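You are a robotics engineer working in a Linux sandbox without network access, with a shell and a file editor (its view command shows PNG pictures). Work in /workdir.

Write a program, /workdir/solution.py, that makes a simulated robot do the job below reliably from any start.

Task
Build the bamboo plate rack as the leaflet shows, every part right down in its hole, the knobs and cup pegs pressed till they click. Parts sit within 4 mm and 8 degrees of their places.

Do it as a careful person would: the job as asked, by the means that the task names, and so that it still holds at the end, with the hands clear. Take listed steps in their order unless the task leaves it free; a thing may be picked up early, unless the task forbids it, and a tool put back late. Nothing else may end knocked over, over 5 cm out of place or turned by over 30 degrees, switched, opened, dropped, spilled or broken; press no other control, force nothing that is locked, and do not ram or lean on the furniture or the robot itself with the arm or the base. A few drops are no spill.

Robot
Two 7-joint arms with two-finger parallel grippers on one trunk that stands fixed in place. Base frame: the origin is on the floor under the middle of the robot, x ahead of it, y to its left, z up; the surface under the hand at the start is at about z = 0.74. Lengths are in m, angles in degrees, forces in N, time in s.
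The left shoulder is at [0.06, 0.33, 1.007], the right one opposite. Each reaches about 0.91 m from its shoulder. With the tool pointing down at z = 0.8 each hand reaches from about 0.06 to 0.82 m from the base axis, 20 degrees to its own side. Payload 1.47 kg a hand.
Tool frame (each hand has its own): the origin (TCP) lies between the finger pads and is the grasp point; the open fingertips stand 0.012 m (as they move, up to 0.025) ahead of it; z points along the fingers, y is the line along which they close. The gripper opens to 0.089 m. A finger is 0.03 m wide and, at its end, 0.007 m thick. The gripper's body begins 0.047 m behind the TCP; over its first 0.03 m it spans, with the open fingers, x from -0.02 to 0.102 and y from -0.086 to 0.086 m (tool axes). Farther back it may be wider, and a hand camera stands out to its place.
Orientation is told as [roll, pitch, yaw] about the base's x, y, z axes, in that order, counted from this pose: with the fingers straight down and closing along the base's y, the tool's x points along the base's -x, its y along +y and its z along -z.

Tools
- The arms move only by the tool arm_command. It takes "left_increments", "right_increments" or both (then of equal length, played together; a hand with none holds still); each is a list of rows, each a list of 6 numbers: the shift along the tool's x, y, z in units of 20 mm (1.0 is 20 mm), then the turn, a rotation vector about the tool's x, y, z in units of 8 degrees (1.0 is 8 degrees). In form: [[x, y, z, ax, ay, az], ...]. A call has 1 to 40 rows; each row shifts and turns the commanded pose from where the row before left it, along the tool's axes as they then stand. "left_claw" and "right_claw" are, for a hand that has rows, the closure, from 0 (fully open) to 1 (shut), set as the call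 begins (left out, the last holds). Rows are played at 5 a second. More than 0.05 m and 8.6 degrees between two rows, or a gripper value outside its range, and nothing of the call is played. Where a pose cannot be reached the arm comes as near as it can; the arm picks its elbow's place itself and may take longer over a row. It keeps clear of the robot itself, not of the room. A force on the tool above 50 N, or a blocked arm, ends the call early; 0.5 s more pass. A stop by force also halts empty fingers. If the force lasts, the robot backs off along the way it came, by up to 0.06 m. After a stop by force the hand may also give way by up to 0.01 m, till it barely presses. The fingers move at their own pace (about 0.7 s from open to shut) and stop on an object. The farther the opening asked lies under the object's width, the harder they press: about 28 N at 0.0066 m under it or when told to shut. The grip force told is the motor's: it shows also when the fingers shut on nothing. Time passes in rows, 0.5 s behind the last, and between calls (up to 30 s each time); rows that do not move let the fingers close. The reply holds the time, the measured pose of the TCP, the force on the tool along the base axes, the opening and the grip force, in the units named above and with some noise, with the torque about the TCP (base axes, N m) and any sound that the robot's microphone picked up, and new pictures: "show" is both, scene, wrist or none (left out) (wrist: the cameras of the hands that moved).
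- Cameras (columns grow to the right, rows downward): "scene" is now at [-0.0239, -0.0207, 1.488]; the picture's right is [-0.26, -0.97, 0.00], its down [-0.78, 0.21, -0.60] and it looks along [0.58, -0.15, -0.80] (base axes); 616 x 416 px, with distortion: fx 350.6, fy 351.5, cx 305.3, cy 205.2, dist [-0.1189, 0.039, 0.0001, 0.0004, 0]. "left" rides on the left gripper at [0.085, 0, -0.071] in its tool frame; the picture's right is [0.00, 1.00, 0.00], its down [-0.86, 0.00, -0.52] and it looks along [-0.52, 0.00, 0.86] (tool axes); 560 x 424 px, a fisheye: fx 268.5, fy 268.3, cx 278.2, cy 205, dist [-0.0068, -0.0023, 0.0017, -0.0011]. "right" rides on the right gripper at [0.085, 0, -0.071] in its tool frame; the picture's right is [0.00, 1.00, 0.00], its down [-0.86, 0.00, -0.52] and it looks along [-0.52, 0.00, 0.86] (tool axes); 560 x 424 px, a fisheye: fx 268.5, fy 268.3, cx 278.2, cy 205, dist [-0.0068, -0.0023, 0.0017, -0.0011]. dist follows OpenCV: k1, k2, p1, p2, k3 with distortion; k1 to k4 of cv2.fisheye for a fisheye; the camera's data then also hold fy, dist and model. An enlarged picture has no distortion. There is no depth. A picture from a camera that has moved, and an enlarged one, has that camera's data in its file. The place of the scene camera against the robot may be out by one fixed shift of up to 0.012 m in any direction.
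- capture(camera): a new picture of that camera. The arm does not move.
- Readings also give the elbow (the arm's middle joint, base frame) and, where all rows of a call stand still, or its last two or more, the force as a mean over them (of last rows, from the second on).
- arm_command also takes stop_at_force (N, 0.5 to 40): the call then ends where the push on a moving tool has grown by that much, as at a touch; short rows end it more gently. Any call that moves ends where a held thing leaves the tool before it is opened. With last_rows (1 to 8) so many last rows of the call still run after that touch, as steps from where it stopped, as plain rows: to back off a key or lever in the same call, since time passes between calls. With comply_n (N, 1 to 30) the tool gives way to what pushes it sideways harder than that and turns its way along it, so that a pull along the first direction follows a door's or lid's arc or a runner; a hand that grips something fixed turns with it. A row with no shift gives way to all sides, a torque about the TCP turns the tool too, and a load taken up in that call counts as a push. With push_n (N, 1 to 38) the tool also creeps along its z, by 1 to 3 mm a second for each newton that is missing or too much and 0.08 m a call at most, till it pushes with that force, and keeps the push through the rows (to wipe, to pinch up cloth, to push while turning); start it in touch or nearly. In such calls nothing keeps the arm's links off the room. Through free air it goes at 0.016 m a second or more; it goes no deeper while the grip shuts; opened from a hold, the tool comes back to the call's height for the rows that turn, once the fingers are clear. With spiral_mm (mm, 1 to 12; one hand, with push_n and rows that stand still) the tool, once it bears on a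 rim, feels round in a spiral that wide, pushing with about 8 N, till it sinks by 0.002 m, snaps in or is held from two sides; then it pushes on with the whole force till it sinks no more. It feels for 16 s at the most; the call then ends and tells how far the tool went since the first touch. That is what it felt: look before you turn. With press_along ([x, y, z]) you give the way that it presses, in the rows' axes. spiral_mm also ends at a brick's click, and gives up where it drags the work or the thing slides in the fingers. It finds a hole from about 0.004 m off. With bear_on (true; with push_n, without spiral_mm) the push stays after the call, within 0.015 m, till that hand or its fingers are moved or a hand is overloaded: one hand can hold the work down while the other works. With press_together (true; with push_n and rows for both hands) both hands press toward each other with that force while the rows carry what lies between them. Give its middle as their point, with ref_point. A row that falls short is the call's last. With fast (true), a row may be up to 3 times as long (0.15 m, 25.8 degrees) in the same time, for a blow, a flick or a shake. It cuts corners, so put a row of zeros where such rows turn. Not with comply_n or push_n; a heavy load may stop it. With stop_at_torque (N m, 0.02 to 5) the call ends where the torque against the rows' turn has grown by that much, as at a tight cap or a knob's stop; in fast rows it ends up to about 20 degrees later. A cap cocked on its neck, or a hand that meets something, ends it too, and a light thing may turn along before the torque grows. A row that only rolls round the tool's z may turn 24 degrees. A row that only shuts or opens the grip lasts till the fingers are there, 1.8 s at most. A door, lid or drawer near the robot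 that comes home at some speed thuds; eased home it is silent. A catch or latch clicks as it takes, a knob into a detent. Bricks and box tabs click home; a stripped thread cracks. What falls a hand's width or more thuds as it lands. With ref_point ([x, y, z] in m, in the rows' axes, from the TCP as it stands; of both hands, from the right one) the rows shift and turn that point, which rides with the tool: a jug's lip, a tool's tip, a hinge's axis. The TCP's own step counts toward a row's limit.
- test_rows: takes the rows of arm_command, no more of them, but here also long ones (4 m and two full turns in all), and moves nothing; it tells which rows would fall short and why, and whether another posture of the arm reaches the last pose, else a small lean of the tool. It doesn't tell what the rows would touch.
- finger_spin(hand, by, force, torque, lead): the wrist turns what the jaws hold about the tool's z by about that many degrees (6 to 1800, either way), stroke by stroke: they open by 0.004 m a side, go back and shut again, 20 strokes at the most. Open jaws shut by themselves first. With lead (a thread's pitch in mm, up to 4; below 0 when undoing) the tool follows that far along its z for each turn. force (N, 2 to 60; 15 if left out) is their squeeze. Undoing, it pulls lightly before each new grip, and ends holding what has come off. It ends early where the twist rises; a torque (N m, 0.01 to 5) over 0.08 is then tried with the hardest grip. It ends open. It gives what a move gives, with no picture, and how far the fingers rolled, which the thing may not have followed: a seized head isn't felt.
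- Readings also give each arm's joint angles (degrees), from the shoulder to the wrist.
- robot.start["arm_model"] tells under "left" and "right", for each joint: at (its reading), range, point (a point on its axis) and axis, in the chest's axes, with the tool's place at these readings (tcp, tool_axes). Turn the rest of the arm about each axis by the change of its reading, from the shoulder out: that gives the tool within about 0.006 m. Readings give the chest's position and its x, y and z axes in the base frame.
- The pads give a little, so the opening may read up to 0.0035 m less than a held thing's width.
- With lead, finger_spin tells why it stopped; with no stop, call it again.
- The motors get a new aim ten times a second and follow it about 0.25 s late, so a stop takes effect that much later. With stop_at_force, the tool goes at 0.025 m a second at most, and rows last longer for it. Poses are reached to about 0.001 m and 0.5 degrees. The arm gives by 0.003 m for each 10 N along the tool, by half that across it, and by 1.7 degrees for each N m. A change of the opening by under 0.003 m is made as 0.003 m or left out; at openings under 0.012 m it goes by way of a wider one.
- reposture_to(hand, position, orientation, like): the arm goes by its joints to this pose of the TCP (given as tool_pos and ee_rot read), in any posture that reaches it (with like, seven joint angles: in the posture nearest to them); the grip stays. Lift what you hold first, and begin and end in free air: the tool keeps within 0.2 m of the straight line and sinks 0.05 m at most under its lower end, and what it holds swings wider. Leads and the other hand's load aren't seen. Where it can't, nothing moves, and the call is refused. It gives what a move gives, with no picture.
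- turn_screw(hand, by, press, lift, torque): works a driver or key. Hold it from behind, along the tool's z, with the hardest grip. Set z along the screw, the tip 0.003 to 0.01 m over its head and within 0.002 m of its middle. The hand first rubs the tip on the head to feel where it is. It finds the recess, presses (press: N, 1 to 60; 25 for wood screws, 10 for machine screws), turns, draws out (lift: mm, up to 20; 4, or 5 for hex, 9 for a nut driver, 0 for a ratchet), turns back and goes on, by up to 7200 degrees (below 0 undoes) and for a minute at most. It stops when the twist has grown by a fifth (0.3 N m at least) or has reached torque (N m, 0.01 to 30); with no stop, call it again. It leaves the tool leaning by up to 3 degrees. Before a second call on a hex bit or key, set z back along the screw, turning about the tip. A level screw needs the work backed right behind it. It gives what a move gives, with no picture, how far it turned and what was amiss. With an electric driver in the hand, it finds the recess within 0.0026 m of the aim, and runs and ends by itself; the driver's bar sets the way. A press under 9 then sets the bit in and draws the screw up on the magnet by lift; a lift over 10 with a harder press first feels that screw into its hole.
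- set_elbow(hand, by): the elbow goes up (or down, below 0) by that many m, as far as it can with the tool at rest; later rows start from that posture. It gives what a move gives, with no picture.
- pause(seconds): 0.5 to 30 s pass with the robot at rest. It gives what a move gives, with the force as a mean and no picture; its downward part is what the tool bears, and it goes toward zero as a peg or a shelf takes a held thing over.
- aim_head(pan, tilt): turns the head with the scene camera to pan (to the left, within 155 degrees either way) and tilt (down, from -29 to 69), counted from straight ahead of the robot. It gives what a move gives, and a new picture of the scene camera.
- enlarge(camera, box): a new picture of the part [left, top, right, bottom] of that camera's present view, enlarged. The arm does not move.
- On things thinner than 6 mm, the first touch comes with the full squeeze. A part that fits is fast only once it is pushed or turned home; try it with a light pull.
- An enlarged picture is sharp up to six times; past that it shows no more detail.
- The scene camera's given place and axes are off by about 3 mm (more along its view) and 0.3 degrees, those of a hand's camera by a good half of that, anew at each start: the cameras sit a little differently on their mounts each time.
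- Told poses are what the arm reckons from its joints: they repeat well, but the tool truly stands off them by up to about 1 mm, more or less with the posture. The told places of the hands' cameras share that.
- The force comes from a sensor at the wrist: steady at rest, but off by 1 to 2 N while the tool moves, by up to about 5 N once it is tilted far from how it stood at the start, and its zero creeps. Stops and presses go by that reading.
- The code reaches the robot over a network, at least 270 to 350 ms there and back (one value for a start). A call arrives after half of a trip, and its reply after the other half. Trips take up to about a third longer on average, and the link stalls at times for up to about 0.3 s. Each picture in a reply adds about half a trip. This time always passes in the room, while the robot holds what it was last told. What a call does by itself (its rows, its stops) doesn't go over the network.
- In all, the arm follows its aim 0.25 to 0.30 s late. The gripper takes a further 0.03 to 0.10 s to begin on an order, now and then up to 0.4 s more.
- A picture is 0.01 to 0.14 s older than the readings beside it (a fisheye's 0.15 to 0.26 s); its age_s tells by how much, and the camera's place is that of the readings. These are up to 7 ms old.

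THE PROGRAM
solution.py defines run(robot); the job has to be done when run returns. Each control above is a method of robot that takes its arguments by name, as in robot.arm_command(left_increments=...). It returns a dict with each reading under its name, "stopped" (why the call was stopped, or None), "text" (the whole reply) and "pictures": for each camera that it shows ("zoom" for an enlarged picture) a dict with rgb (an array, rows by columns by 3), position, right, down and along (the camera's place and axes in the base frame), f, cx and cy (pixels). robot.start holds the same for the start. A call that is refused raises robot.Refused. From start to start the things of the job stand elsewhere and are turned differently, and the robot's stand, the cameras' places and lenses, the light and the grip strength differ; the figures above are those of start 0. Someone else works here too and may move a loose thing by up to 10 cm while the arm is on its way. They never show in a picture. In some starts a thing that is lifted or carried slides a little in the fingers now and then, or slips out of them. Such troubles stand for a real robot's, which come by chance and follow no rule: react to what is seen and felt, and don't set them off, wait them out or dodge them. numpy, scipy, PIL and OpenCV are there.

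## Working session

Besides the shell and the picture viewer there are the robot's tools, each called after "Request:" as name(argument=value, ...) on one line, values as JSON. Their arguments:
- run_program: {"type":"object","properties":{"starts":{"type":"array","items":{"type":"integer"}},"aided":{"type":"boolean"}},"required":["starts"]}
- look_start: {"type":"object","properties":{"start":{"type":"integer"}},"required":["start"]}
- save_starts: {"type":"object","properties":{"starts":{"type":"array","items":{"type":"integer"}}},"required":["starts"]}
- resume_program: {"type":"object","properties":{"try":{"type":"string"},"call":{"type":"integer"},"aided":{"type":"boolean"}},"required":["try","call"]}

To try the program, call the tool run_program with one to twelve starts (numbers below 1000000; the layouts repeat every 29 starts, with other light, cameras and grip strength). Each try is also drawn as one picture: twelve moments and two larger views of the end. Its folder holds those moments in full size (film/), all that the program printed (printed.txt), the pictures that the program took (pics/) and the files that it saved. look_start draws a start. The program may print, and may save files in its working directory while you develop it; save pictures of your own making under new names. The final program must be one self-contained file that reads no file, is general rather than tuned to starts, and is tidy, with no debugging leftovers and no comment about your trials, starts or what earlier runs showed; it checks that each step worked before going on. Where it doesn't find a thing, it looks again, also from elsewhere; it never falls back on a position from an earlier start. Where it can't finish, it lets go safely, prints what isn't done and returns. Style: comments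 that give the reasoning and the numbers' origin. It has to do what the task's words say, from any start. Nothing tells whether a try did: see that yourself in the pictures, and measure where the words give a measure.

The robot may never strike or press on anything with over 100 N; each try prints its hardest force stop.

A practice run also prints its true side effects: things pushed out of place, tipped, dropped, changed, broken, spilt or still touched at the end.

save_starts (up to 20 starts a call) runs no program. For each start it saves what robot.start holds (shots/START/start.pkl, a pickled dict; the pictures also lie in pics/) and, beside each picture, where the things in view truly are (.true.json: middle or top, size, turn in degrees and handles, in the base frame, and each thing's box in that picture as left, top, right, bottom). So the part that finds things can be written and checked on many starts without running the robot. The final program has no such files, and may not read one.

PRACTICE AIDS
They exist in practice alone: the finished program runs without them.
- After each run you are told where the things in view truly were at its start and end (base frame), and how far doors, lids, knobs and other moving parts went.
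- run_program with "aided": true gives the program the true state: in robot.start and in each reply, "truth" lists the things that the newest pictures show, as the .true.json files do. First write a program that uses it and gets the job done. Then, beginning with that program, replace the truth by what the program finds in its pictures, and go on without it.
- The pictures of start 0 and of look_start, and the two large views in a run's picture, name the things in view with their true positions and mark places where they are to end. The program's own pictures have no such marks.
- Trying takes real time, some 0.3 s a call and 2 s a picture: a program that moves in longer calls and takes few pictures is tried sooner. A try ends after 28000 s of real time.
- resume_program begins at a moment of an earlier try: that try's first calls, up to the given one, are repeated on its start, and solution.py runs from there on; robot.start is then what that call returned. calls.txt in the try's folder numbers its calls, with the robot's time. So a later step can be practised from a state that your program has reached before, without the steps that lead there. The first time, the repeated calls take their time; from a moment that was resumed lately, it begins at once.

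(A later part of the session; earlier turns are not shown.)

```bash
cd /workdir && cat src/a_geometry.py src/c_hand.py
```

```text
"""Builds the bamboo plate rack: posts, cup rail, knobs, cup pegs, plate hoops and spoon pot.

The hands' cameras first find every thing roughly by its colour and shape. For each part the
program then picks the hand and the grip that clear the other things best, measures the part
in an enlarged picture and takes it. Over the seat it measures the part in the fingers and the
holes below in the same pictures, so that the camera's own errors cancel, and feels the part in.
A part counts as done when touch, a picture and, for knobs and pegs, the click all say so.
"""

import copy
from collections import namedtuple
from itertools import product
from operator import itemgetter

import cv2
import numpy as np
from scipy.optimize import differential_evolution, least_squares
from scipy.spatial import ConvexHull
from scipy.spatial.distance import cdist
from scipy.spatial.transform import Rotation

MM = 0.001
DEG = np.pi / 180
TABLE = 0.74                 # height of the bench, from the task's description


# ----------------------------------------------------------------------------
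# Poses are 4 x 4 matrices in the base frame.
# ----------------------------------------------------------------------------

def pose(x=0.0, y=0.0, z=0.0, yaw=0.0, pitch=0.0, roll=0.0):
    T = np.eye(4)
    T[:3, :3] = Rotation.from_euler("xyz", [roll, pitch, yaw]).as_matrix()
    T[:3, 3] = x, y, z
    return T


def twist(d):
    """The pose made of a shift d[:3] and a rotation vector d[3:]."""
    T = np.eye(4)
    T[:3, :3] = Rotation.from_rotvec(d[3:]).as_matrix()
    T[:3, 3] = d[:3]
    return T


def untwist(T):
    return np.r_[T[:3, 3], Rotation.from_matrix(T[:3, :3]).as_rotvec()]


def inv(T):
    return np.linalg.inv(T)


def apply(T, points):
    return np.asarray(points) @ T[:3, :3].T + T[:3, 3]


def moved(T, x=0.0, y=0.0, z=0.0):
    """T shifted along the base axes."""
    return pose(x, y, z) @ T


def yaw_of(T):
    return np.arctan2(T[1, 0], T[0, 0])


def lean_of(T):
    """Angle between the pose's z axis and the vertical."""
    return np.arccos(np.clip(T[2, 2], -1, 1))


def unit(v):
    return v / np.maximum(np.linalg.norm(v, axis=-1, keepdims=True), 1e-12)


def span(a, b, step):
    """Points from a to b, both included, at most `step` apart."""
    a, b = np.asarray(a, float), np.asarray(b, float)
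    return np.linspace(a, b, int(np.ceil(np.linalg.norm(b - a) / step - 1e-9)) + 1)


def ring(x, y, z, radius, count):
    a = np.arange(count) * 2 * np.pi / count
    return np.c_[x + radius * np.cos(a), y + radius * np.sin(a), np.full(count, z)]


def chain(a, b, radius):
    """Balls (x, y, z, radius) that fill a rod from a to b."""
    centres = span(a, b, max(radius, 5 * MM))
    return np.c_[centres, np.full(len(centres), radius)]


def block(low, high):
    """Small balls that fill a box with those corners, in mm."""
    steps = [span((a + 2) * MM, (b - 2) * MM, 6 * MM) for a, b in zip(low, high)]
    return np.stack(np.meshgrid(*steps, [3 * MM]), axis=-1).reshape(-1, 4)


def placed_balls(T, balls):
    return np.c_[apply(T, balls[:, :3]), balls[:, 3]]


def bottom(T, balls):
    """Height of the lowest point of the balls at pose T."""
    return (apply(T, balls[:, :3])[:, 2] - balls[:, 3]).min()


def gap_between(some, others):
    """The least gap between two sets of balls."""
    return (cdist(some[:, :3], others[:, :3]) - some[:, 3:] - others[:, 3]).min(initial=np.inf)


def headroom(some, others):
    """The least gap as some balls are lifted straight up past those others that are over them."""
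    reach = some[:, 3:] + others[:, 3]
    return np.min(cdist(some[:, :2], others[:, :2]) - reach, where=others[:, 2] > some[:, 2:3] + reach, initial=np.inf)


def extent(T, balls, margin):
    """Points that enclose the balls at pose T."""
    return np.vstack([apply(T, balls[:, :3]) + way * (balls[:, 3:] + margin) for way in np.r_[np.eye(3), -np.eye(3)]])


# ----------------------------------------------------------------------------
# Shapes. Each gives `balls`, which stand for it in collision checks, and
# `outline(eye)`: points of the edges seen from `eye`, with their outward
# normals and their tangents. All sizes were measured in enlarged pictures.
# ----------------------------------------------------------------------------

class Turned:
    """A solid of revolution about z, from its profile [(z, radius), ...] in mm."""

    def __init__(self, profile, look):
        self.look = look
        self.z, self.r = np.array(profile, float).T * MM
        self.height = self.z[-1]
        corners = np.c_[np.r_[0, self.r, 0], np.r_[self.z[0], self.z, self.z[-1]]]
        steps = np.diff(corners, axis=0)
        slopes = np.arctan2(-steps[:, 0], steps[:, 1])     # elevation of each face's normal
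        samples = []
        for i, slope in enumerate(slopes):
            samples += [(*p, slope) for p in span(corners[i], corners[i + 1], MM)]
            if i + 1 < len(slopes) and slopes[i + 1] > slope:   # a convex corner has a fan of normals
                samples += [(*corners[i + 1], s) for s in span(slope, slopes[i + 1], 0.25 * DEG)]
        self.samples = np.array(samples)
        z = span(self.r[1], self.height - self.r[-2], 5 * MM)
        self.balls = np.c_[0 * z, 0 * z, z, np.interp(z, self.z, self.r) + 0.5 * MM]

    def outline(self, eye):
        # The surface is seen edge-on where its normal is square to the line of sight.
        r, z, slope = self.samples.T
        reach, bearing = np.hypot(eye[0], eye[1]) + 1e-9, np.arctan2(eye[1], eye[0])
        cosine = (r + np.tan(slope) * (z - eye[2])) / reach
        seen = np.abs(cosine) < 1
        a = bearing + np.r_[np.arccos(cosine[seen]), -np.arccos(cosine[seen])]
        r, z, slope = np.tile(self.samples[seen].T, 2)
        points = np.c_[r * np.cos(a), r * np.sin(a), z]
        normals = np.c_[np.cos(slope) * np.cos(a), np.cos(slope) * np.sin(a), np.sin(slope)]
        sight = unit(eye - points)
        probe = points[:, None] + sight[:, None] * np.linspace(-0.06, 0.06, 60)[:, None]
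        solid = np.interp(probe[..., 2], self.z, self.r, left=-1, right=-1)
        free = (np.hypot(probe[..., 0], probe[..., 1]) > solid - 0.2 * MM).all(axis=1)
        return points[free], normals[free], np.cross(normals, sight)[free]


class Hoop:
    """A U of 8 mm rod in the x-z plane, feet at z = 0, legs 80 mm apart."""

    look = "wood"
    radius, half, bar, bend = 4 * MM, 40 * MM, 89 * MM, 18 * MM
    height = bar + radius

    def __init__(self):
        a = span(0, 90 * DEG, 4 * DEG)
        side = np.vstack([
            span([self.half, 0, 5 * MM], [self.half, 0, self.bar - self.bend], MM)[:-1],
            np.c_[self.half - self.bend * (1 - np.cos(a)), 0 * a, self.bar - self.bend * (1 - np.sin(a))],
            span([self.half - self.bend, 0, self.bar], [0, 0, self.bar], MM)[1:-1]])
        self.axis = np.vstack([side, side[::-1] * [-1, 1, 1]])
        self.along = unit(np.gradient(self.axis, axis=0))
        self.balls = np.c_[self.axis[::5], np.full(len(self.axis[::5]), self.radius + 0.5 * MM)]
        self.foot = Turned([(0, 3), (1, 4), (12, 4)], "wood")

    def outline(self, eye):
        toward = eye - self.axis
        toward -= self.along * (toward * self.along).sum(axis=1, keepdims=True)
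        sine = np.minimum(self.radius / np.linalg.norm(toward, axis=1, keepdims=True), 1)
        sideways = np.cross(self.along, unit(toward)) * np.sqrt(1 - sine ** 2)
        normals = [sine * unit(toward) + s * sideways for s in (1, -1)]
        points = [self.axis + self.radius * n for n in normals]
        for x in (self.half, -self.half):
            p, n, _ = self.foot.outline(eye - [x, 0, 0])
            points.append(p[p[:, 2] < 5 * MM] + [x, 0, 0])
            normals.append(n[p[:, 2] < 5 * MM])
        points, normals = np.vstack(points), np.vstack(normals)
        sight = unit(eye - points)
        gap = np.linalg.norm(np.cross(self.axis[None, ::2] - points[:, None], sight[:, None]), axis=2)
        free = gap.min(axis=1) > self.radius - 0.3 * MM
        return points[free], normals[free], np.cross(normals, sight)[free]


class Holes:
    """The rims of round holes [(x, y, z, radius), ...] in level faces."""

    look = "hole"

    def __init__(self, holes):
        self.points = np.vstack([ring(*h, int(h[3] * 8000)) for h in holes])
        self.normals = np.vstack([ring(0, 0, 0, 1, int(h[3] * 8000)) for h in holes])

    def outline(self, eye):
        seen = self.points[:, 2] < eye[2]
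        return self.points[seen], self.normals[seen], np.cross(self.normals[seen], [0, 0, 1])


POST = Turned([(0, 8), (1, 9), (109.7, 9), (110, 8.7), (110.01, 5), (132.5, 5), (134, 3.7)], "wood")
POST_SHOULDER = 110 * MM     # the rail rests here
PEG = Turned([(0, 4), (1, 5), (11, 5), (11.01, 7), (61, 7), (67, 8.5), (73, 7.5), (76, 0.3)], "wood")
KNOB = Turned([(0, 11.7), (0.3, 12), (12, 12), (12.01, 11.4), (17, 10.9), (20.5, 7.5), (22, 0.3)], "knob")
POT = Turned([(0, 24), (1, 25), (84, 25), (85, 24.5)], "pot")
HOOP = Hoop()

# The frame's origin is the middle of its top face; x points to its back bar, y to the left.
FRAME_TOP = TABLE + 36 * MM
POST_SEATS = [(72 * MM, y * MM) for y in (150, -150)]
HOOP_SEATS = [(-30 * MM, (146 - 36 * k) * MM) for k in range(7)]
POT_SEAT = (-30 * MM, -128 * MM)
FRAME_BALLS = np.vstack(
    [chain([x * MM, -0.16, -14 * MM], [x * MM, 0.16, -14 * MM], 15 * MM) for x in (-72, 10, 72)]
    + [chain([-0.078, y * MM, -14 * MM], [0.078, y * MM, -14 * MM], 15 * MM) for y in (-155, -128, 155)])
# Its wood more exactly: three bars, two low cross bars and the pot's block.
FRAME_WOOD = np.vstack([block((a, -170, -22), (b, 170, 0)) for a, b in ((-82, -58), (-2, 22), (56, 88))]
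                       + [block((-93, y, -36), (93, y + 24, -20)) for y in (-170, 146)]
                       + [block((-58, -162, -22), (-2, -94, 0))])


class Rail:
    """The cup rail, 330 x 26 x 16 mm, along y, with its underside at z = 0."""

    look, height = "wood", 16 * MM
    post_holes = [(0, y * MM, 16 * MM, 5.7 * MM) for y in (150, -150)]
    peg_holes = [(0, y * MM, 16 * MM, 5.5 * MM) for y in (93, 31, -31, -93)]
    balls = np.vstack([chain([x * MM, -0.158, 8 * MM], [x * MM, 0.158, 8 * MM], 8.5 * MM) for x in (-5, 5)])

    def outline(self, eye):
        # An edge shows where one of its two faces is turned to the eye and the other isn't.
        half, middle, edges = np.array([13, 165, 8]) * MM, np.array([0, 0, 8 * MM]), []
        for k, a, b in product(range(3), (-1, 1), (-1, 1)):
            along, one, other = np.roll(np.eye(3), -k, axis=0) * [[1], [a], [b]]
            if ((eye - middle - half * one) @ one > 0) != ((eye - middle - half * other) @ other > 0):
                corner = middle + half * (one + other)
                edges += [(p, one + other, along) for p in span(corner - half * along, corner + half * along, MM)]
        return np.array(edges).transpose(1, 0, 2)


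RAIL = Rail()

# The two grey stands that the parts come in; origins in the middle, on the bench.
HOOP_SPOTS = [pose(40 * MM * k, 0, 4 * MM, yaw=90 * DEG) for k in range(-3, 4)]
POST_SPOTS = [pose(60 * MM, y * MM, 6 * MM) for y in (30, -30)]
PEG_SPOTS = [pose(x * MM, y * MM, 9 * MM) for x in (-60, 0) for y in (30, -30)]
STAND_TOP = 20 * MM
PEG_STAND_BALLS = np.vstack([chain([-0.08, y, 0.012], [0.08, y, 0.012], 0.013) for y in span(-0.04, 0.04, 0.02)])
HOOP_STAND_BALLS = np.vstack([chain([-0.13, y, 0.008], [0.13, y, 0.008], 0.013) for y in span(-0.045, 0.045, 0.02)])

# The leaflet stands on the bench, 0.41 m wide and 0.32 m high, and leans back; origin: the middle
# of its foot. Its balls begin 3 mm before it and end 10 mm beside it, as it is found less exactly.
LEAFLET_LEAN = 14 * DEG
LEAFLET_BALLS = placed_balls(pose(pitch=LEAFLET_LEAN), np.array(
    [[0.017, y, z, 0.02] for y in span(-0.195, 0.195, 0.02) for z in span(0.02, 0.31, 0.02)]))
# Its base plate is 0.11 m deep, and the wall may begin right behind that.
WALL_BALLS = np.array([[0.11 + 0.1, y, z, 0.1] for y in span(-0.7, 0.6, 0.06) for z in span(0.03, 0.63, 0.06)])


# ----------------------------------------------------------------------------
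# The hands
# ----------------------------------------------------------------------------

WIDE_OPEN = 88.7 * MM
STILL = [0.0] * 6


class Trouble(Exception):
    """A step went wrong; `thing`, if given, has to be looked for again."""

    def __init__(self, text, thing=None):
        super().__init__(text)
        self.thing = thing


def tool(x=0.0, y=0.0, z=0.0, yaw=0.0, tilt=0.0, roll=0.0):
    """A tool pose. With all angles 0 the fingers point down and the camera is on the
    robot's side of them; tilt points the fingers away from the camera."""
    return pose(x, y, z, yaw, -tilt, roll) @ np.diag([-1.0, 1, -1, 1])


def fingertip(opening):
    """How far the fingertips stand ahead of the TCP: they swing on links, from 12 mm when
    wide open to 24.5 mm when nearly shut."""
    return 24.5 * MM - 12.5 * MM * ((opening - 8 * MM) / (WIDE_OPEN - 8 * MM)) ** 2


def hand_boxes(opening):
    """The hand as boxes (low and high corner) in the tool frame, measured in side views."""
    half, tip = opening / 2 / MM, fingertip(opening) / MM
    finger = [((-16, half, tip - 14), (16, half + 8, tip)),
              ((-16, half, tip - 36), (16, half + 14, tip - 14)),
              ((-16, half + 3, -20), (16, half + 14, tip - 36)),        # set back behind the pad
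              ((-14, half + 3, -42), (14, half + 32, -18)),             # knuckle
              ((-14, half + 3, -80), (14, min(half + 52, 90), -38))]    # links
    mirrored = [((a[0], -b[1], a[2]), (b[0], -a[1], b[2])) for a, b in finger]
    body = [((-24, -53, -65), (31, 53, -47)), ((-38, -53, -160), (38, 53, -65)),
            ((72, -15, -103), (112, 15, -66)),                          # camera
            ((-58, -15, -135), (90, 15, -85)),                          # its strut, and a block behind
            ((-60, -60, -300), (60, 60, -160))]                         # wrist
    return np.array(finger + mirrored + body) * MM


def box_gaps(boxes, points):
    """Distance of each point from the nearest box."""
    outside = np.maximum(np.maximum(boxes[:, 0] - points[:, None], points[:, None] - boxes[:, 1]), 0)
    return np.sqrt((outside ** 2).sum(axis=2).min(axis=1))


def clearance(T, opening, balls, load=None):
    """The least gap, up to 30 mm, between the balls and a hand at T with the balls `load` in it."""
    local = apply(inv(T), balls[:, :3])
    near = (np.abs(local - [0.025, 0, -0.135]) < balls[:, 3:] + [0.12, 0.12, 0.195]).all(axis=1)
    gap = np.min(box_gaps(hand_boxes(opening), local[near]) - balls[near, 3], initial=30 * MM)
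    if load is not None:
        bounds = np.array([[load[:, :3].min(axis=0), load[:, :3].max(axis=0)]])
        near = box_gaps(bounds, local) < balls[:, 3] + load[:, 3].max() + 30 * MM
        gap = min(gap, gap_between(np.c_[local, balls[:, 3]][near], load))
    return gap


def lowest(T, opening):
    """Height of the lowest corner of a hand at T."""
    return T[2, 3] + (hand_boxes(opening) * T[2, :3]).min(axis=1).sum(axis=1).min()


class Arm:
    """The arm's joints, from the model that the robot gives.

    Left to itself the arm lets its elbow wander with every long turn of the hand, till a joint
    meets its stop. So long ways go by the joints, between postures with the elbow straight up.
    """

    def __init__(self, model, chest):
        self.at, self.range = np.array(model["at"]) * DEG, np.array(model["range"]) * DEG
        self.points, self.axes = np.array(model["point"]) + chest, unit(np.array(model["axis"]))
        self.crosses = np.array([np.cross(np.eye(3), axis) for axis in self.axes])
        self.tool = np.eye(4)
        self.tool[:3] = np.array([*model["tool_axes"], np.add(model["tcp"], chest)]).T
        self.shoulder = self.points[0]
        self.base = chain([*self.shoulder[:2], TABLE], self.shoulder, 0.09)     # the column under it, as balls

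    def forward(self, joints):
        """The tool's pose, and a point on each joint's axis and that axis."""
        T, points, axes = np.eye(4), [], []
        for point, axis, cross, angle in zip(self.points, self.axes, self.crosses, joints - self.at):
            points.append(apply(T, point))
            axes.append(T[:3, :3] @ axis)
            link = np.eye(4)
            link[:3, :3] += np.sin(angle) * cross + (1 - np.cos(angle)) * cross @ cross
            link[:3, 3] = point - link[:3, :3] @ point
            T = T @ link
        return T @ self.tool, np.array(points), np.array(axes)

    def posture(self, T, near=None):
        """Joint angles for the pose T, or None: those reached from the posture `near`, or else those
        with the third joint, which swings the elbow aside, at 0."""
        free = (np.arange(7) != 2) | (near is not None)
        if near is None:
            near = np.array([0, 0, 0, 100, 0, 80, 0]) * DEG
            offset = T[:3, 3] - 0.25 * T[:3, 2] - self.shoulder
            near[0] = np.arctan2(offset[1], offset[0]) * self.axes[0, 2]
            start, _, axes = self.forward(near)
            near[6] = yaw_of(T @ inv(start)) * axes[6, 2]
        joints = near.copy()
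        for _ in range(15):
            now, points, axes = self.forward(joints)
            error = np.r_[T[:3, 3] - now[:3, 3], untwist(T @ inv(now))[3:]]
            if np.abs(error).max() < 0.3 * MM:
                if not free.all():        # a new posture may take the last joint either way round
                    joints[6] = (joints[6] + np.pi) % (2 * np.pi) - np.pi
                apart = np.linalg.norm(points[5] - self.shoulder * [1, -1, 1]) > 0.35     # from the other arm
                return joints if apart and self.slack(joints) > 0 and self.stretch(joints) < 0.644 else None
            jacobian = np.c_[np.cross(axes, now[:3, 3] - points), axes].T[:, free]
            step = np.linalg.solve(jacobian.T @ jacobian + 1e-5 * np.eye(free.sum()), jacobian.T @ error)
            joints[free] += step / max(np.abs(step).max() / 0.5, 1)
        return None

    def follows(self, poses):
        """Whether rows can lead through poses that are 5 degrees apart. Near a straight wrist they
        can't: its joints then whirl round, and into their stops."""
        joints = self.posture(poses[0])
        for T in poses:
            before, joints = joints, self.posture(T, joints)
            if joints is None or self.slack(joints) < 12 * DEG or np.abs(joints - before).max() > 10 * DEG:
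                return False
        return True

    def slack(self, joints):
        """The least angle that a joint has left to its stop."""
        return np.minimum(joints - self.range[:, 0], self.range[:, 1] - joints).min()

    def stretch(self, joints):
        """From shoulder to wrist; with the arm straight it is 0.65 m."""
        return np.linalg.norm(self.forward(joints)[1][5] - self.shoulder)

    def sweep(self, start, goal):
        """Tool poses, about 15 mm apart, as the joints go evenly from one posture to another."""
        count = int(np.abs((goal - start) * [0.7, 0.7, 0.4, 0.5, 0.3, 0.3, 0.11]).sum() / (20 * MM)) + 2
        return [self.forward(joints)[0] for joints in np.linspace(start, goal, count)]


class Hand:
    """One arm with its gripper and camera.

    The robot takes steps from the pose it was last told, so that pose is tracked in `aim`.
    """

    def __init__(self, robot, side):
        self.robot, self.side, self.reply = robot, side, robot.start
        self.sign = 1 if side == "left" else -1
        self.arm = Arm(robot.start["arm_model"][side], robot.start["chest position"])
        self.aim = self.now
        self.lens = {k: v for k, v in robot.start["pictures"][side].items() if k != "rgb"}
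        self.mount = inv(self.now) @ View(robot.start["pictures"][side]).told
        self.correction = np.eye(4)       # of the camera's told pose; see Job.calibrate
        self.claw = 0.0
        self.clicked = False              # whether a click was heard since this was last cleared
        self.load = None                  # the part that is held,
        self.held = None                  # its pose in the tool frame,
        self.source = None                # its pose over the place that it was taken from,
        self.width = None                 # and its width between the pads

    @property
    def now(self):
        roll, pitch, yaw = np.array(self.reply[self.side + "_ee_rot"]) * DEG
        return tool(*self.reply[self.side + "_tool_pos"], yaw, -pitch, roll)

    @property
    def joints(self):
        return np.array(self.reply[self.side + "_joint angles"]) * DEG

    @property
    def opening(self):
        return self.reply[self.side + "_width"]

    def holds(self):
        """The opening may read up to 3.5 mm under a held thing's width."""
        return -4.5 * MM < self.opening - self.width < 3.5 * MM

    def note(self, reply):
        self.reply = reply
        self.clicked |= "snap" in reply["text"]
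        if self.load is not None and not self.holds():
            part, self.load, self.aim = self.load, None, self.now
            self.play([STILL] * 3)        # or the robot would end the next move for the lost part
            if self.opening > 3 * MM:     # it still hangs on somehow, so set it down
                self.feel(moved(self.aim, z=TABLE - lowest(self.aim, self.opening)), 3)
            self.grip(max(self.width, self.opening + 5 * MM))
            part.come_loose(self.now @ self.held)
            raise Trouble(f"the {part.name} has slipped out of the fingers", part)

    def rows(self, goals, step):
        """The robot's rows (units of 20 mm and 8 degrees) straight from `aim` through the goals."""
        poses = [self.aim]
        for goal in goals:
            start = poses[-1]
            way = untwist(inv(start) @ goal)
            count = max(np.linalg.norm(way[:3]) / step, np.linalg.norm(way[3:]) / (5 * DEG), 1e-3)
            poses += [start @ twist(share * way) for share in span(0, 1, 1 / count)[1:]]
        return [(untwist(inv(a) @ b) / np.repeat([20 * MM, 8 * DEG], 3)).tolist() for a, b in zip(poses, poses[1:])]

    def play(self, rows, **options):
        options.update({self.side + "_increments": rows, self.side + "_claw": self.claw})
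        self.note(self.robot.arm_command(**options))
        if "out of reach" in self.reply["text"]:
            self.aim = self.now
            raise Trouble(f"the {self.side} arm can't reach its goal")
        return self.reply["stopped"]

    def arrive(self, goal):
        """Checks the end of a move. The arm lands within about 1 mm, but after a hard press its
        aim may be up to 6 mm off the one that is tracked here."""
        miss = untwist(inv(goal) @ self.now)
        self.aim = goal
        if self.reply["stopped"] or np.linalg.norm(miss[:3]) > 12 * MM or np.linalg.norm(miss[3:]) > 4 * DEG:
            self.aim = self.now
            raise Trouble(f"the {self.side} hand fell short of its goal ({self.reply['stopped']})")

    def move(self, *goals, step=30 * MM, settle=0):
        """Straight through free air. Two rows to settle bring the arm to rest for a picture."""
        rows = self.rows(goals, step) + [STILL] * settle
        any(self.play(rows[k:k + 40]) for k in range(0, len(rows), 40))
        self.arrive(goals[-1])

    def land(self, goal):
        """Straight to rest at goal, in free air, where the reading shows what the aim truly is."""
        self.move(goal, settle=2)
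        if np.linalg.norm((self.now - goal)[:3, 3]) > 1.5 * MM:
            self.aim = self.now
            self.move(goal, settle=2)

    def swing(self, goal, joints):
        """To goal by the joints."""
        angles = Rotation.from_matrix((goal @ inv(tool()))[:3, :3]).as_euler("xyz", degrees=True)
        try:
            self.note(self.robot.reposture_to(hand=self.side, position=goal[:3, 3].tolist(),
                                              orientation=angles.tolist(), like=(joints / DEG).tolist()))
        except self.robot.Refused:        # then the same way in two halves, or a short way by rows
            if np.abs(joints - self.joints).max() > 40 * DEG:
                half = (joints + self.joints) / 2
                self.swing(self.arm.forward(half)[0], half)
                self.swing(goal, joints)
            else:
                self.move(*self.arm.sweep(self.joints, joints)[1:-1], goal)
        self.arrive(goal)

    def raise_elbow(self):
        """Brings the elbow back up where rows have let it wander aside."""
        if abs(self.joints[2]) > 25 * DEG:
            self.note(self.robot.set_elbow(hand=self.side, by=0.3))

    def feel(self, goal, force, step=2 * MM):
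        """Straight toward goal till the push has grown by `force`; tells whether it did.

        The arm stops 0.25 s late and gives 0.3 mm a newton: at 2 mm a row that adds 8 N.
        """
        start, rows = self.aim, self.rows([goal], step)
        touched = any(self.play(rows[k:k + 40], stop_at_force=force) for k in range(0, len(rows), 40))
        self.aim = goal
        if touched:                       # the aim then stays on the line, level with the tool
            along = unit(goal[:3, 3] - start[:3, 3])
            self.aim = moved(goal, *along * ((self.now[:3, 3] - goal[:3, 3]) @ along))
        return touched

    def spiral(self, width):
        """From a touch on a rim, feels round for the hole and sinks into it."""
        self.play([STILL] * 2, push_n=9, spiral_mm=width / MM, press_along=(-self.aim[2, :3]).tolist())
        self.aim = self.now
        if not self.reply["stopped"]:     # it still pushes; a stop by force makes it ease off
            self.feel(moved(self.aim, z=-20 * MM), 2)

    def press(self, line, force, done):
        """Pushes straight down from a touch till `done()` or till the push reaches `force`.

        The arm yields by 0.7 mm a newton, and a third as much outward, which would tip a post
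        over. So it presses by small steps, and each brings the tool back over the pose `line`.
        """
        inward = unit(self.arm.shoulder[:2] - line[:2, 3])
        idle = self.reply[self.side + "_force"][2]
        for _ in range(20):
            if done() or self.reply[self.side + "_force"][2] - idle > force:
                break
            drift = untwist(inv(moved(line, z=self.now[2, 3] - line[2, 3])) @ self.now)
            goal = moved(self.aim @ twist(-0.7 * drift), *inward * 0.8 * MM, -2.5 * MM)
            if self.play(self.rows([goal], 5 * MM) + [STILL] * 2):
                self.aim = self.now
                break
            self.aim = goal
        self.move(moved(line, z=self.now[2, 3] - line[2, 3]), step=5 * MM, settle=1)

    def set_opening(self, opening):
        """Takes effect with the next move."""
        self.claw = float(np.clip(1 - opening / WIDE_OPEN, 0, 1))

    def grip(self, opening):
        self.set_opening(opening)
        self.play([STILL] * 3)

    def look(self):
        return View(self.robot.capture(camera=self.side)["pictures"][self.side], self.correction)

    def zoom(self, points):
        """An enlarged picture that takes in the points, as far as the camera sees them."""
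        pixels = to_pixels(self.lens, apply(inv(self.now @ self.mount @ self.correction), points))
        size = np.array([560, 424])
        low, high = np.clip(pixels.min(axis=0), 0, size), np.clip(pixels.max(axis=0), 0, size)
        half = int(np.clip((high - low).max() / 2 + 8, 45, 150))
        u, v = np.clip((low + high) / 2, half, size - half).astype(int).tolist()
        reply = self.robot.enlarge(camera=self.side, box=[u - half, v - half, u + half, v + half])
        return View(reply["pictures"]["zoom"], self.correction)
```

```bash
cd /workdir && sed -n 1,450p src/d_job.py
```

```text
# ----------------------------------------------------------------------------
# The parts, and how each is taken
# ----------------------------------------------------------------------------

# pose: the tool in the part's frame; width: between the pads; cost: how much it is disliked
Grip = namedtuple("Grip", "pose width cost", defaults=[0])


def upright_grips(lowest_corner, width, tilts, yaw=0):
    """Grips from above that keep the pads' lowest corner that many mm over the part's foot."""
    tip = fingertip(width * MM)
    return [Grip(tool(z=lowest_corner * MM + tip * np.cos(t) + 16 * MM * abs(np.sin(t)), yaw=yaw * DEG, tilt=t),
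                 width * MM) for t in np.array(tilts) * DEG]


def lying_grips(places, width, depths, yaw=0, tilts=(0, 20, 35, -20, -35), leans=(90,), turns=(0,), cost=0):
    """Grips from above of a part that is turned about its z and then laid over by those angles.

    The pads reach one of the `depths` below one of the `places` on the part; all in mm. The first
    of each is the best.
    """
    grips = []
    for place, depth, lean, turn, half_turn in product(places, depths, leans, turns, (0, 180)):
        lying = pose(pitch=lean * DEG) @ pose(yaw=turn * DEG) @ pose(*np.negative(place) * MM)
        dislike = cost + (place != places[0]) + (depth != depths[0]) + (lean != leans[0])
        grips += [Grip(inv(lying) @ grip.pose, grip.width, dislike)
                  for grip in upright_grips(-depth, width, tilts, yaw + half_turn)]
    return grips


class Kind:
    """What is known of a kind of part; sizes in mm.

    turns: the turns about its z that leave it alike.  depth: how far it goes into its seat.
    hover: height of its foot over the seat's rim for the last look.  catch: how far over its
    seat it stands once it is safely in its hole.  clicks: whether it has to be pressed home.
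    outline: what is fitted in pictures.  spread: the opening with which the fingertips push on it.
    """

    def __init__(self, name, shape, grips, turns, depth, hover, catch, clicks=False, outline=None, spread=0):
        self.name, self.shape, self.outline, self.grips = name, shape, outline or shape, grips
        self.turns, self.clicks = [pose(yaw=a * DEG) for a in turns], clicks
        self.depth, self.hover, self.catch, self.spread = depth * MM, hover * MM, catch * MM, spread * MM
        # Tool poses for a push on its top; tilted fingers push with their lowest edge.
        yaw = yaw_of(grips[0].pose @ inv(tool()))
        self.pushes = [tool(yaw=yaw, tilt=t * DEG) @ pose(x=-15 * MM * np.sign(t), z=-fingertip(self.spread) - MM)
                       for t in (0, 8, 15, 22)]


ANY_TURN, HALF_TURNS = range(0, 360, 15), (0, 180)
TILTS = (0, 8, 15, 22, 30)   # a tilt adds reach, and keeps the wrist off the leaflet
POSTS = Kind("post", POST, upright_grips(74, 18, TILTS), ANY_TURN, 18, 20, 9)
# The rail is taken by its middle, or beside that if something is in the way there.
RAIL_GRIPS = [Grip(pose(y=y * MM) @ grip.pose, grip.width, 3 * bool(y))
              for grip in upright_grips(3, 26, (0, 8, 15, -8), yaw=90) for y in (0, 40, -40)]
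RAILS = Kind("cup rail", RAIL, RAIL_GRIPS, HALF_TURNS, 24, 12, 12, outline=Holes(RAIL.post_holes + RAIL.peg_holes))
# Knobs and pegs slide in as far as their snap, 2 mm and 5 mm over the seat.
KNOBS = Kind("knob", KNOB, upright_grips(2.5, 24, TILTS), ANY_TURN, 8, 25, 4.5, clicks=True)
PEGS = Kind("cup peg", PEG, upright_grips(20, 14, TILTS), ANY_TURN, 11, 18, 8, clicks=True)
# A hoop's round bar lies 9 mm behind the fingertips. The hand is rolled about the bar, or its
# camera would see the hoop edge-on.
HOOPS = Kind("hoop", HOOP, [Grip(tool(z=HOOP.bar, tilt=t * DEG, roll=r * DEG) @ pose(z=-15 * MM), 8 * MM)
                            for r in (-20, -12, 12, 20) for t in (0, 10, -10)], HALF_TURNS, 16, 15, 8)
# In a tight corner the pot is pinched by its wall, 16 mm deep; the flat pads stay 11 mm apart there.
WALL_GRIPS = [Grip(tool(0, y * MM, 77 * MM, tilt=t * DEG) @ pose(z=-16 * MM), 11 * MM, 2)
              for y in (19.5, -19.5) for t in (0, 12, 22)]
POTS = Kind("pot", POT, upright_grips(55, 50, (0, 10, 20)) + WALL_GRIPS, ANY_TURN, 16, 25, 8, spread=42)


def rolls(grip_pose):
    """Poses of the tool, 5 degrees apart, as it rolls round a hoop's bar to 20 degrees short of upright."""
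    bar, roll = pose(z=HOOP.bar), np.arctan2(grip_pose[1, 2], -grip_pose[2, 2])
    return [bar @ pose(roll=angle - roll) @ inv(bar) @ grip_pose
            for angle in span(roll, np.sign(roll) * 20 * DEG, 5 * DEG)]


# For a part that has fallen over: its grips, and the lean at which it is set down again. From
# there a knob and the rail drop onto their bases, and the hand needn't turn so far. A grip of
# endless cost serves only to lay the part down better, as for a knob that rests on its dome.
RIGHTING = {
    POSTS: (lying_grips([(0, 0, z) for z in (75, 95, 45, 20)], 18, (7, 3)), 0),
    RAILS: (lying_grips([(0, y, 8) for y in (0, 60, -60)], 16, (-3, -7), 90, [0])
            + lying_grips([(0, y, 8) for y in (0, 60, -60)], 16, (-3, -7), 90, [0], (70, 110), cost=np.inf), 45),
    KNOBS: (lying_grips([(0, 0, 11)], 24, (10, 4)) + lying_grips([(0, 0, 6)], 24, [4], 0, [0], [135], cost=np.inf), 30),
    PEGS: (lying_grips([(0, 0, z) for z in (40, 55, 25)], 14, (5, 2.5)), 0),
    HOOPS: (lying_grips([(x, 0, 89) for x in (0, 15, -15)], 8, [2], 90, [0], (90, 70, 50), [90])
            + lying_grips([(x, 0, 89) for x in (0, 20, -20)], 8, [2], 90, [0], (110, 130, 150), [90], np.inf)
            + lying_grips([(x, 0, z) for x in (40, -40) for z in (50, 20)], 8, [2], 0, (0, 20, -20), [90],
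                          (90, 65, 115), np.inf), 0),
    POTS: (lying_grips([(0, 0, 45)], 50, (16, 8)), 0)}


class Thing:
    """Something on the bench. It may sit on another thing, and then moves with that.

    finder(views, region) gives its (score, pose); a score under `sure` calls for another look.
    """

    def __init__(self, name, balls, finder=None, sure=0.0):
        self.name, self.balls, self.finder, self.sure = name, balls, finder, sure
        self.parent = self.local = self.kind = None
        self.astray = False               # whether it was put in badly or has fallen

    @property
    def pose(self):
        return self.local if self.parent is None else self.parent.pose @ self.local

    @pose.setter
    def pose(self, T):
        self.local = T if self.parent is None else inv(self.parent.pose) @ T


class Part(Thing):
    def __init__(self, kind, finder=None, sure=0.0):
        super().__init__(kind.name, kind.shape.balls, finder, sure)
        self.kind = kind
        self.sunk = 0.0                   # how deep it stands in a hole
        self.seat = None                  # the seat that it was put in
        self.misses = []                  # poses of the tool at which a grip of it failed

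    @property
    def lies(self):
        return lean_of(self.pose) > 35 * DEG

    def come_loose(self, T, sunk=0.0):
        self.stand_in(None, T, sunk)
        self.seat, self.astray = None, True

    def stand_in(self, parent, local, sunk):
        self.parent, self.local, self.sunk = parent, local, sunk
        return self


def level(T, z):
    return pose(T[0, 3], T[1, 3], z, yaw_of(T))


# ----------------------------------------------------------------------------
# The bench: where things are, and how the hands get about between them
# ----------------------------------------------------------------------------

BENCH = ((0.2, 0.85), (-0.7, 0.55))       # the part of the bench that the arms reach
LOOKOUT = 1.08                            # height of the TCP for wide looks: over the leaflet
# Each hand's wide looks (x, y), for the first search and for a second from elsewhere.
LOOKOUTS = {"left": [[(0.38, 0.36), (0.42, 0.1)], [(0.46, 0.26), (0.34, 0.04)]],
            "right": [[(0.36, -0.46), (0.42, -0.22)], [(0.46, -0.38), (0.34, -0.08)]]}


class Bench:
    def __init__(self, robot):
        self.left, self.right = self.hands = Hand(robot, "left"), Hand(robot, "right")
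        # Each `sure` lies midway between the thing's score and that of anything else on the bench.
        self.frame = Thing("frame", FRAME_BALLS, find_frame, 0.55)
        self.leaflet = Thing("leaflet", np.vstack([LEAFLET_BALLS, WALL_BALLS]), self.find_leaflet, 0.3)
        self.rail = Part(RAILS, find_rail, 0.6)
        self.things = []
        self.ground = None                # lines round all that stood on the bench at first

    def find_leaflet(self, views, _):
        """It stands close behind the frame."""
        return find_leaflet(views, self.frame.pose[:2, 3:] + [[0.09, 0.3], [-0.25, 0.15]])

    def add_knob(self, views):
        def finder(views, region):
            return find_knob(views, region, [t.pose for t in self.things if t.kind is KNOBS and t is not knob])

        knob = Part(KNOBS, finder, 0.33)
        self.add(knob, views)

    def add_stand(self, name, balls, items, sure, views):
        def finder(views, region):
            return find_stand(views, region, [(p.kind.shape, p.local) for p in parts if p.parent is stand])

        stand = Thing(name, balls, finder, sure)
        parts = [Part(kind).stand_in(stand, spot, STAND_TOP - spot[2, 3]) for kind, spot in items]
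        self.add(stand, views)
        self.things += parts

    def add(self, thing, views):
        score, thing.pose = thing.finder(views, BENCH)
        if score < thing.sure and not self.find_again(thing, near=False):
            raise Trouble(f"the {thing.name} can't be found")
        self.things.append(thing)

    def survey(self):
        for hand in self.hands:
            hand.swing(self.rest(hand), hand.arm.posture(self.rest(hand)))
        left, right = [self.wide_views(hand, LOOKOUTS[hand.side][0]) for hand in self.hands]
        for thing in (self.frame, self.leaflet, self.rail):
            self.add(thing, left[1:] + right[1:])
        self.add_stand("hoop stand", HOOP_STAND_BALLS, [(HOOPS, s) for s in HOOP_SPOTS], 0.3, left)
        self.add_stand("peg stand", PEG_STAND_BALLS,
                       [(POSTS, s) for s in POST_SPOTS] + [(PEGS, s) for s in PEG_SPOTS], 0.4, right)
        self.add_knob(left + right)
        self.add_knob(left + right)
        self.add(Part(POTS, find_pot, 0.5), left + right)
        points = [apply(thing.pose, thing.balls[:, :3]) for thing in self.things if thing is not self.leaflet]
        self.ground = ConvexHull(np.vstack(points)[:, :2]).equations

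    def look_for(self, thing):
        """Finds a thing that was missed. A part that hasn't simply been moved was knocked askew."""
        if not thing.astray:
            before, found = thing.pose, self.find_again(thing.parent or thing)
            if thing.kind and np.linalg.norm((thing.pose - before)[:2, 3]) < 8 * MM:
                thing.come_loose(thing.pose)
            elif not found:
                raise Trouble(f"the {thing.name} can't be found")
        if thing.astray:
            self.find_fallen(thing)

    def find_again(self, thing, near=True):
        """Looks within 13 cm of the thing's place (it may be moved by 10), then over the whole
        bench from elsewhere, and last from close by at the likeliest place; tells if it is found."""
        likeliest = thing.pose
        for closely in [True] * near + [False, True]:
            if closely:
                spot = likeliest[:2, 3]
                hand, middle = self.lookout(spot)
                aside = 0.06 * unit(middle - hand.arm.shoulder[:2])[::-1] * [1, -1]
                views, region = self.wide_views(hand, [middle + aside, middle - aside]), spot[:, None] + [-0.13, 0.13]
            else:
                views, region = [v for h in self.hands for v in self.wide_views(h, LOOKOUTS[h.side][1])], BENCH
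            score, likeliest = thing.finder(views, region)
            if score >= thing.sure:
                thing.pose = likeliest
                return True
        return False

    def find_fallen(self, part):
        """Looks from three sides at where a part fell, and else at the likeliest place on the
        bench. It may lie anyhow: its colour gives some poses, and its edges decide among them."""
        kind, spot = part.kind, part.pose @ pose(z=part.kind.shape.height / 2)
        for attempt in range(4):
            (hand, middle), views = self.lookout(spot[:2, 3]), []
            for wind in (30, 120, 210):
                self.travel(hand, self.facing(hand, *middle, 1.02, wind * DEG), WIDE_OPEN)
                views.append(hand.zoom(ring(*spot[:2, 3], FRAME_TOP, 0.2, 8)))
                views[-1].hidden = self.hider(hand, part)
            fit = self.fit_fallen(part, views, spot[:2, 3:] + [-0.15, 0.15])
            if fit.support > 0.65:        # true finds have 0.7 to 1, chance likenesses up to 0.6
                part.come_loose(fit.pose)
                before, spot = spot, fit.pose @ pose(z=kind.shape.height / 2)
                if np.linalg.norm((spot - before)[:2, 3]) < 0.09:      # else not all three saw it well
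                    return
            else:
                views = [v for h in self.hands for v in self.wide_views(h, LOOKOUTS[h.side][attempt % 2])]
                self.mark_strays(part, views)
                spot = find_stray(views, kind.shape, BENCH, 1)[0][1]
        raise Trouble(f"the fallen {part.name} can't be found")

    def mark_strays(self, part, views):
        """Marks what has the part's colour and isn't a known thing; returns those things' balls."""
        colour = part.kind.shape.look
        known = [placed_balls(t.pose, t.balls) for t in self.things
                 if t is self.leaflet or t.kind and t.kind.shape.look == colour and t is not part]
        known = np.vstack(known + [placed_balls(self.frame.pose, FRAME_WOOD)] * (colour == "wood"))
        for view in views:
            mark_strays(view, colour, known)
        return known

    def fit_fallen(self, part, views, region):
        shape, known = part.kind.shape, self.mark_strays(part, views)

        def free(T):                      # else it is a known thing that looks like the part
            return gap_between(placed_balls(T, part.balls), known) > -6 * MM and stray_share(views, shape, T) > 0.06

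        found = [T for _, T in find_stray(views, shape, region, 12)]
        guesses = sorted(found[:30], key=lambda T: not free(T))[:14]
        guesses += [tip_stray(views, shape, T) for T in guesses[:6]] + [T for T in found if T[2, 2] > 0.9][:3]
        reach = 12 * MM if shape is RAIL else 4 * MM
        fits = [Fit(views, shape, T, [3 * MM] * 3 + [4 * DEG] * 3, {0: reach, 1: reach, 2: 6 * MM},
                    pose(*apply(T, [0, 0, shape.height / 2]))) for T in guesses]
        best = max(fits, key=lambda fit: (free(fit.pose), fit.support + sum(map(fit.contrast, views))))
        best.support *= free(best.pose)
        if shape in (RAIL, KNOB):
            best.pose = which_way_up(views, shape, best.pose)
        if lean_of(best.pose) < 6 * DEG and abs(best.pose[2, 3] - TABLE) < 5 * MM:
            best.pose = level(best.pose, TABLE)
        elif isinstance(shape, Turned):   # turn its x downward
            best.pose = best.pose @ pose(yaw=np.arctan2(-best.pose[2, 1], -best.pose[2, 0]))
        return best

    def lookout(self, spot):
        """The nearer hand, and a place for it near the spot, well within reach and before the leaflet."""
        hand = min(self.hands, key=lambda h: np.linalg.norm(spot - h.arm.shoulder[:2]))
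        away = spot - hand.arm.shoulder[:2]
        middle = hand.arm.shoulder[:2] + unit(away) * np.clip(np.linalg.norm(away) - 0.04, 0.3, 0.52)
        limit = self.leaflet.pose[0, 3] - 0.08 if self.leaflet in self.things else 0.43
        return hand, np.minimum(middle, [limit, 1])

    def wide_views(self, hand, spots):
        views = []
        for x, y in spots:
            self.travel(hand, self.facing(hand, x, y, LOOKOUT), None if hand.load else WIDE_OPEN)
            views.append(hand.look())
        return views

    def calibrate(self, hand):
        """A camera sits up to 3 mm off its told place, and the holes have 0.5 mm of play. So the
        frame's holes are seen from three sides, and one pose of the frame and one correction
        of the camera are fitted to all three pictures."""
        holes, matches = Holes(frame_holes()), []
        away = self.frame.pose[:2, 3] - hand.arm.shoulder[:2]
        spot = hand.arm.shoulder[:2] + unit(away) * min(np.linalg.norm(away) - 0.04, 0.6)
        for wind, z in ((30, 0.97), (120, 0.97), (210, 1.0)):
            self.travel(hand, self.facing(hand, *spot, z, wind * DEG), WIDE_OPEN)
            view = hand.zoom(apply(self.frame.pose, holes.points))
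            view.hidden = self.hider(hand, self.frame)
            fit = Fit([view], holes, self.frame.pose, (5 * MM, 5 * MM, 3 * MM, 0.5 * DEG, 0.5 * DEG, 3 * DEG),
                      {0: 12 * MM, 1: 12 * MM, 5: 3 * DEG})
            found = level(fit.pose, FRAME_TOP)
            if fit.support < 0.6 or (matches and np.linalg.norm((found - self.frame.pose)[:2, 3]) > 8 * MM):
                raise Trouble("the frame isn't where it was", self.frame)
            matches += fit.matches
            self.frame.pose = found

        def errors(x):
            frame, residuals = self.frame.pose @ pose(x[0], x[1], 0, x[2]), []
            for (view, points, pixels, across), slip in zip(matches, x[9:].reshape(-1, 6)):
                seen = view.project(apply(frame, points), view.told @ twist(x[3:9]) @ twist(slip))
                residuals.append(((seen - pixels) * across).sum(axis=1) / 0.6)
            # The mount errs by about 2 mm and 0.2 degrees, the arm by 0.3 mm from pose to pose.
            prior = [2 * MM] * 3 + [0.2 * DEG] * 3 + ([0.3 * MM] * 3 + [0.04 * DEG] * 3) * len(matches)
            return np.concatenate(residuals + [x[3:] / prior])

        x = least_squares(errors, np.zeros(9 + 6 * len(matches)), x_scale=MM).x
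        hand.correction = twist(x[3:9])
        self.frame.pose = self.frame.pose @ pose(x[0], x[1], 0, x[2])

    def obstacles(self, *skip):
        skip += tuple(hand.load for hand in self.hands)
        things = [placed_balls(t.pose, t.balls) for t in self.things if t not in skip]
        return np.vstack(things + [hand.arm.base for hand in self.hands])

    def hider(self, hand, *skip, floor=0.0):
        """What the hand's camera can't see: behind the fingers, behind other things, under `floor`."""
        balls, to_tool = self.obstacles(*skip), inv(hand.now)
        if hand.load is not None and hand.load not in skip:
            balls = np.vstack([balls, placed_balls(hand.now @ hand.held, hand.load.balls)])
        boxes = hand_boxes(hand.opening - 2 * MM)[:11]    # narrower: an outline along the pads tells nothing

        def hidden(eye, points):
            ends = np.vstack([points, eye])
            near = balls[box_gaps(np.array([[ends.min(axis=0), ends.max(axis=0)]]), balls[:, :3]) < balls[:, 3]]
            rays, centres = unit(points - eye), near[:, :3] - eye
            ahead = np.minimum(rays @ centres.T, np.linalg.norm(points - eye, axis=1)[:, None])
            behind_ball = ((centres ** 2).sum(axis=1) + ahead * (ahead - 2 * rays @ centres.T) < near[:, 3] ** 2)
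            start = apply(to_tool, eye)
            share = (boxes - start) / (apply(to_tool, points) - start + 1e-9)[:, None, None]
            enter, leave = share.min(axis=2).max(axis=2), share.max(axis=2).min(axis=2)
            return behind_ball.any(axis=1) | ((enter < leave) & (enter < 1)).any(axis=1) | (points[:, 2] < floor)

        return hidden

    def facing(self, hand, x, y, z, wind=30 * DEG):
        """Fingers down, the camera toward the shoulder but `wind` short of the last joint's stop."""
        return tool(x, y, z, np.arctan2(y - hand.arm.shoulder[1], x - hand.arm.shoulder[0]) + hand.sign * wind)

    def rest(self, hand):
        return self.facing(hand, 0.36, 0.44 * hand.sign, LOOKOUT)

    def route(self, hand, goal, opening=None):
        """The lowest clear way up, across and down, drawn back from the leaflet if need be, as a
        list of (pose, joints) from the top of the way up to the top of the way down; or None."""
        balls, arm = self.obstacles(), hand.arm
        load = None if hand.load is None else placed_balls(hand.held, hand.load.balls[::2])

        def room(T, opening=hand.opening):            # a swing may also dip toward the bench
            low = min(lowest(T, opening), np.inf if load is None else bottom(T, load))
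            return min(clearance(T, opening, balls, load), low - TABLE)

        # The arm model is good to 6 mm in the middle of a swing and exact at its ends.
        best_gap, best = 0.5 * MM, None
        for height in span(min(hand.aim[2, 3], goal[2, 3]), 1.16, 20 * MM):
            a, b = [moved(T, z=max(height - T[2, 3], 0)) for T in (hand.aim, goal)]
            first, last = arm.posture(a, hand.joints), arm.posture(b)
            if first is None or last is None:
                continue
            end_gap = min(room(a), room(b), room(b, opening or hand.opening))
            for back in (0, 0.06, 0.12):
                if end_gap <= best_gap:
                    break
                stops = [(a, first), (b, last)]
                if back:
                    via = moved(arm.forward((first + last) / 2)[0], x=-back)
                    stops.insert(1, (via, arm.posture(via)))
                    if stops[1][1] is None:
                        continue
                way = [T for (_, p), (_, q) in zip(stops, stops[1:]) for T in arm.sweep(p, q)]
                gap = min(room(T) - min(k, len(way) - 1 - k, 4) * (1.5 * MM + back / 200) for k, T in enumerate(way))
                if gap > best_gap:
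                    best_gap, best = gap, stops
                if gap >= 15 * MM:
                    return stops
        return best

    def travel(self, hand, goal, opening=None):
        """To a pose in free air, with the other hand at rest; empty fingers are set to `opening`
        on the way down."""
        other = self.left if hand is self.right else self.right
        if np.linalg.norm((other.aim - self.rest(other))[:3, 3]) > 0.02:
            self.go(other, self.rest(other))
        self.go(hand, goal, opening)

    def go(self, hand, goal, opening=None):
        turn = np.linalg.norm(untwist(goal @ inv(hand.aim))[3:])
        if np.linalg.norm((goal - hand.aim)[:2, 3]) > 15 * MM or turn > 10 * DEG:
            hand.raise_elbow()
            stops = self.route(hand, goal, opening)
            if stops is None:
                raise Trouble(f"the {hand.side} hand has no clear way")
            if stops[0][0][2, 3] > hand.aim[2, 3] + MM:
                hand.move(stops[0][0])
            for stop in stops[1:]:
                hand.swing(*stop)
        if opening is not None:
            hand.set_opening(opening)
        hand.land(goal)


def strain(hand, T, rise, opening, balls):
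    """How awkward it is for the hand to come down by `rise` to T; inf if it can't.

    It counts gaps under 15 mm, an arm near its full stretch, joints within 25 degrees of their
    stops, the tool's lean, and a little for winding up the wrist.
    """
    if lowest(T, opening) < TABLE + 1.5 * MM:
        return np.inf
    gap = np.inf
    for z in (0, 20, 45, 70, 95, 120):    # all the way up, or a leaning hand would lift the rail
        gap = min(gap, clearance(moved(T, z=z * MM), opening, balls))
        if gap < MM:
            return np.inf
    low = hand.arm.posture(T)
    high = None if low is None else hand.arm.posture(moved(T, z=rise + 20 * MM), low)
    if high is None:
        return np.inf
    slack = min(hand.arm.slack(low), hand.arm.slack(high))
    if slack < 6 * DEG:
        return np.inf
    return (4 * max(1 - gap / (15 * MM), 0) ** 2 + max((hand.arm.stretch(high) - 0.61) / 0.025, 0) ** 2
            + 2 * max(1 - slack / (25 * DEG), 0) ** 2 + (lean_of(T @ inv(tool())) / (30 * DEG)) ** 2
            + 0.2 * (1 - abs(low[6]) / np.pi) ** 2)


def rise_over(part, T, opening):
    """How far over the pose T the hand waits, so that the fingertips clear the part by 12 mm."""
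    top = placed_balls(part.pose, part.balls)[:, 2:].sum(axis=1).max()
```

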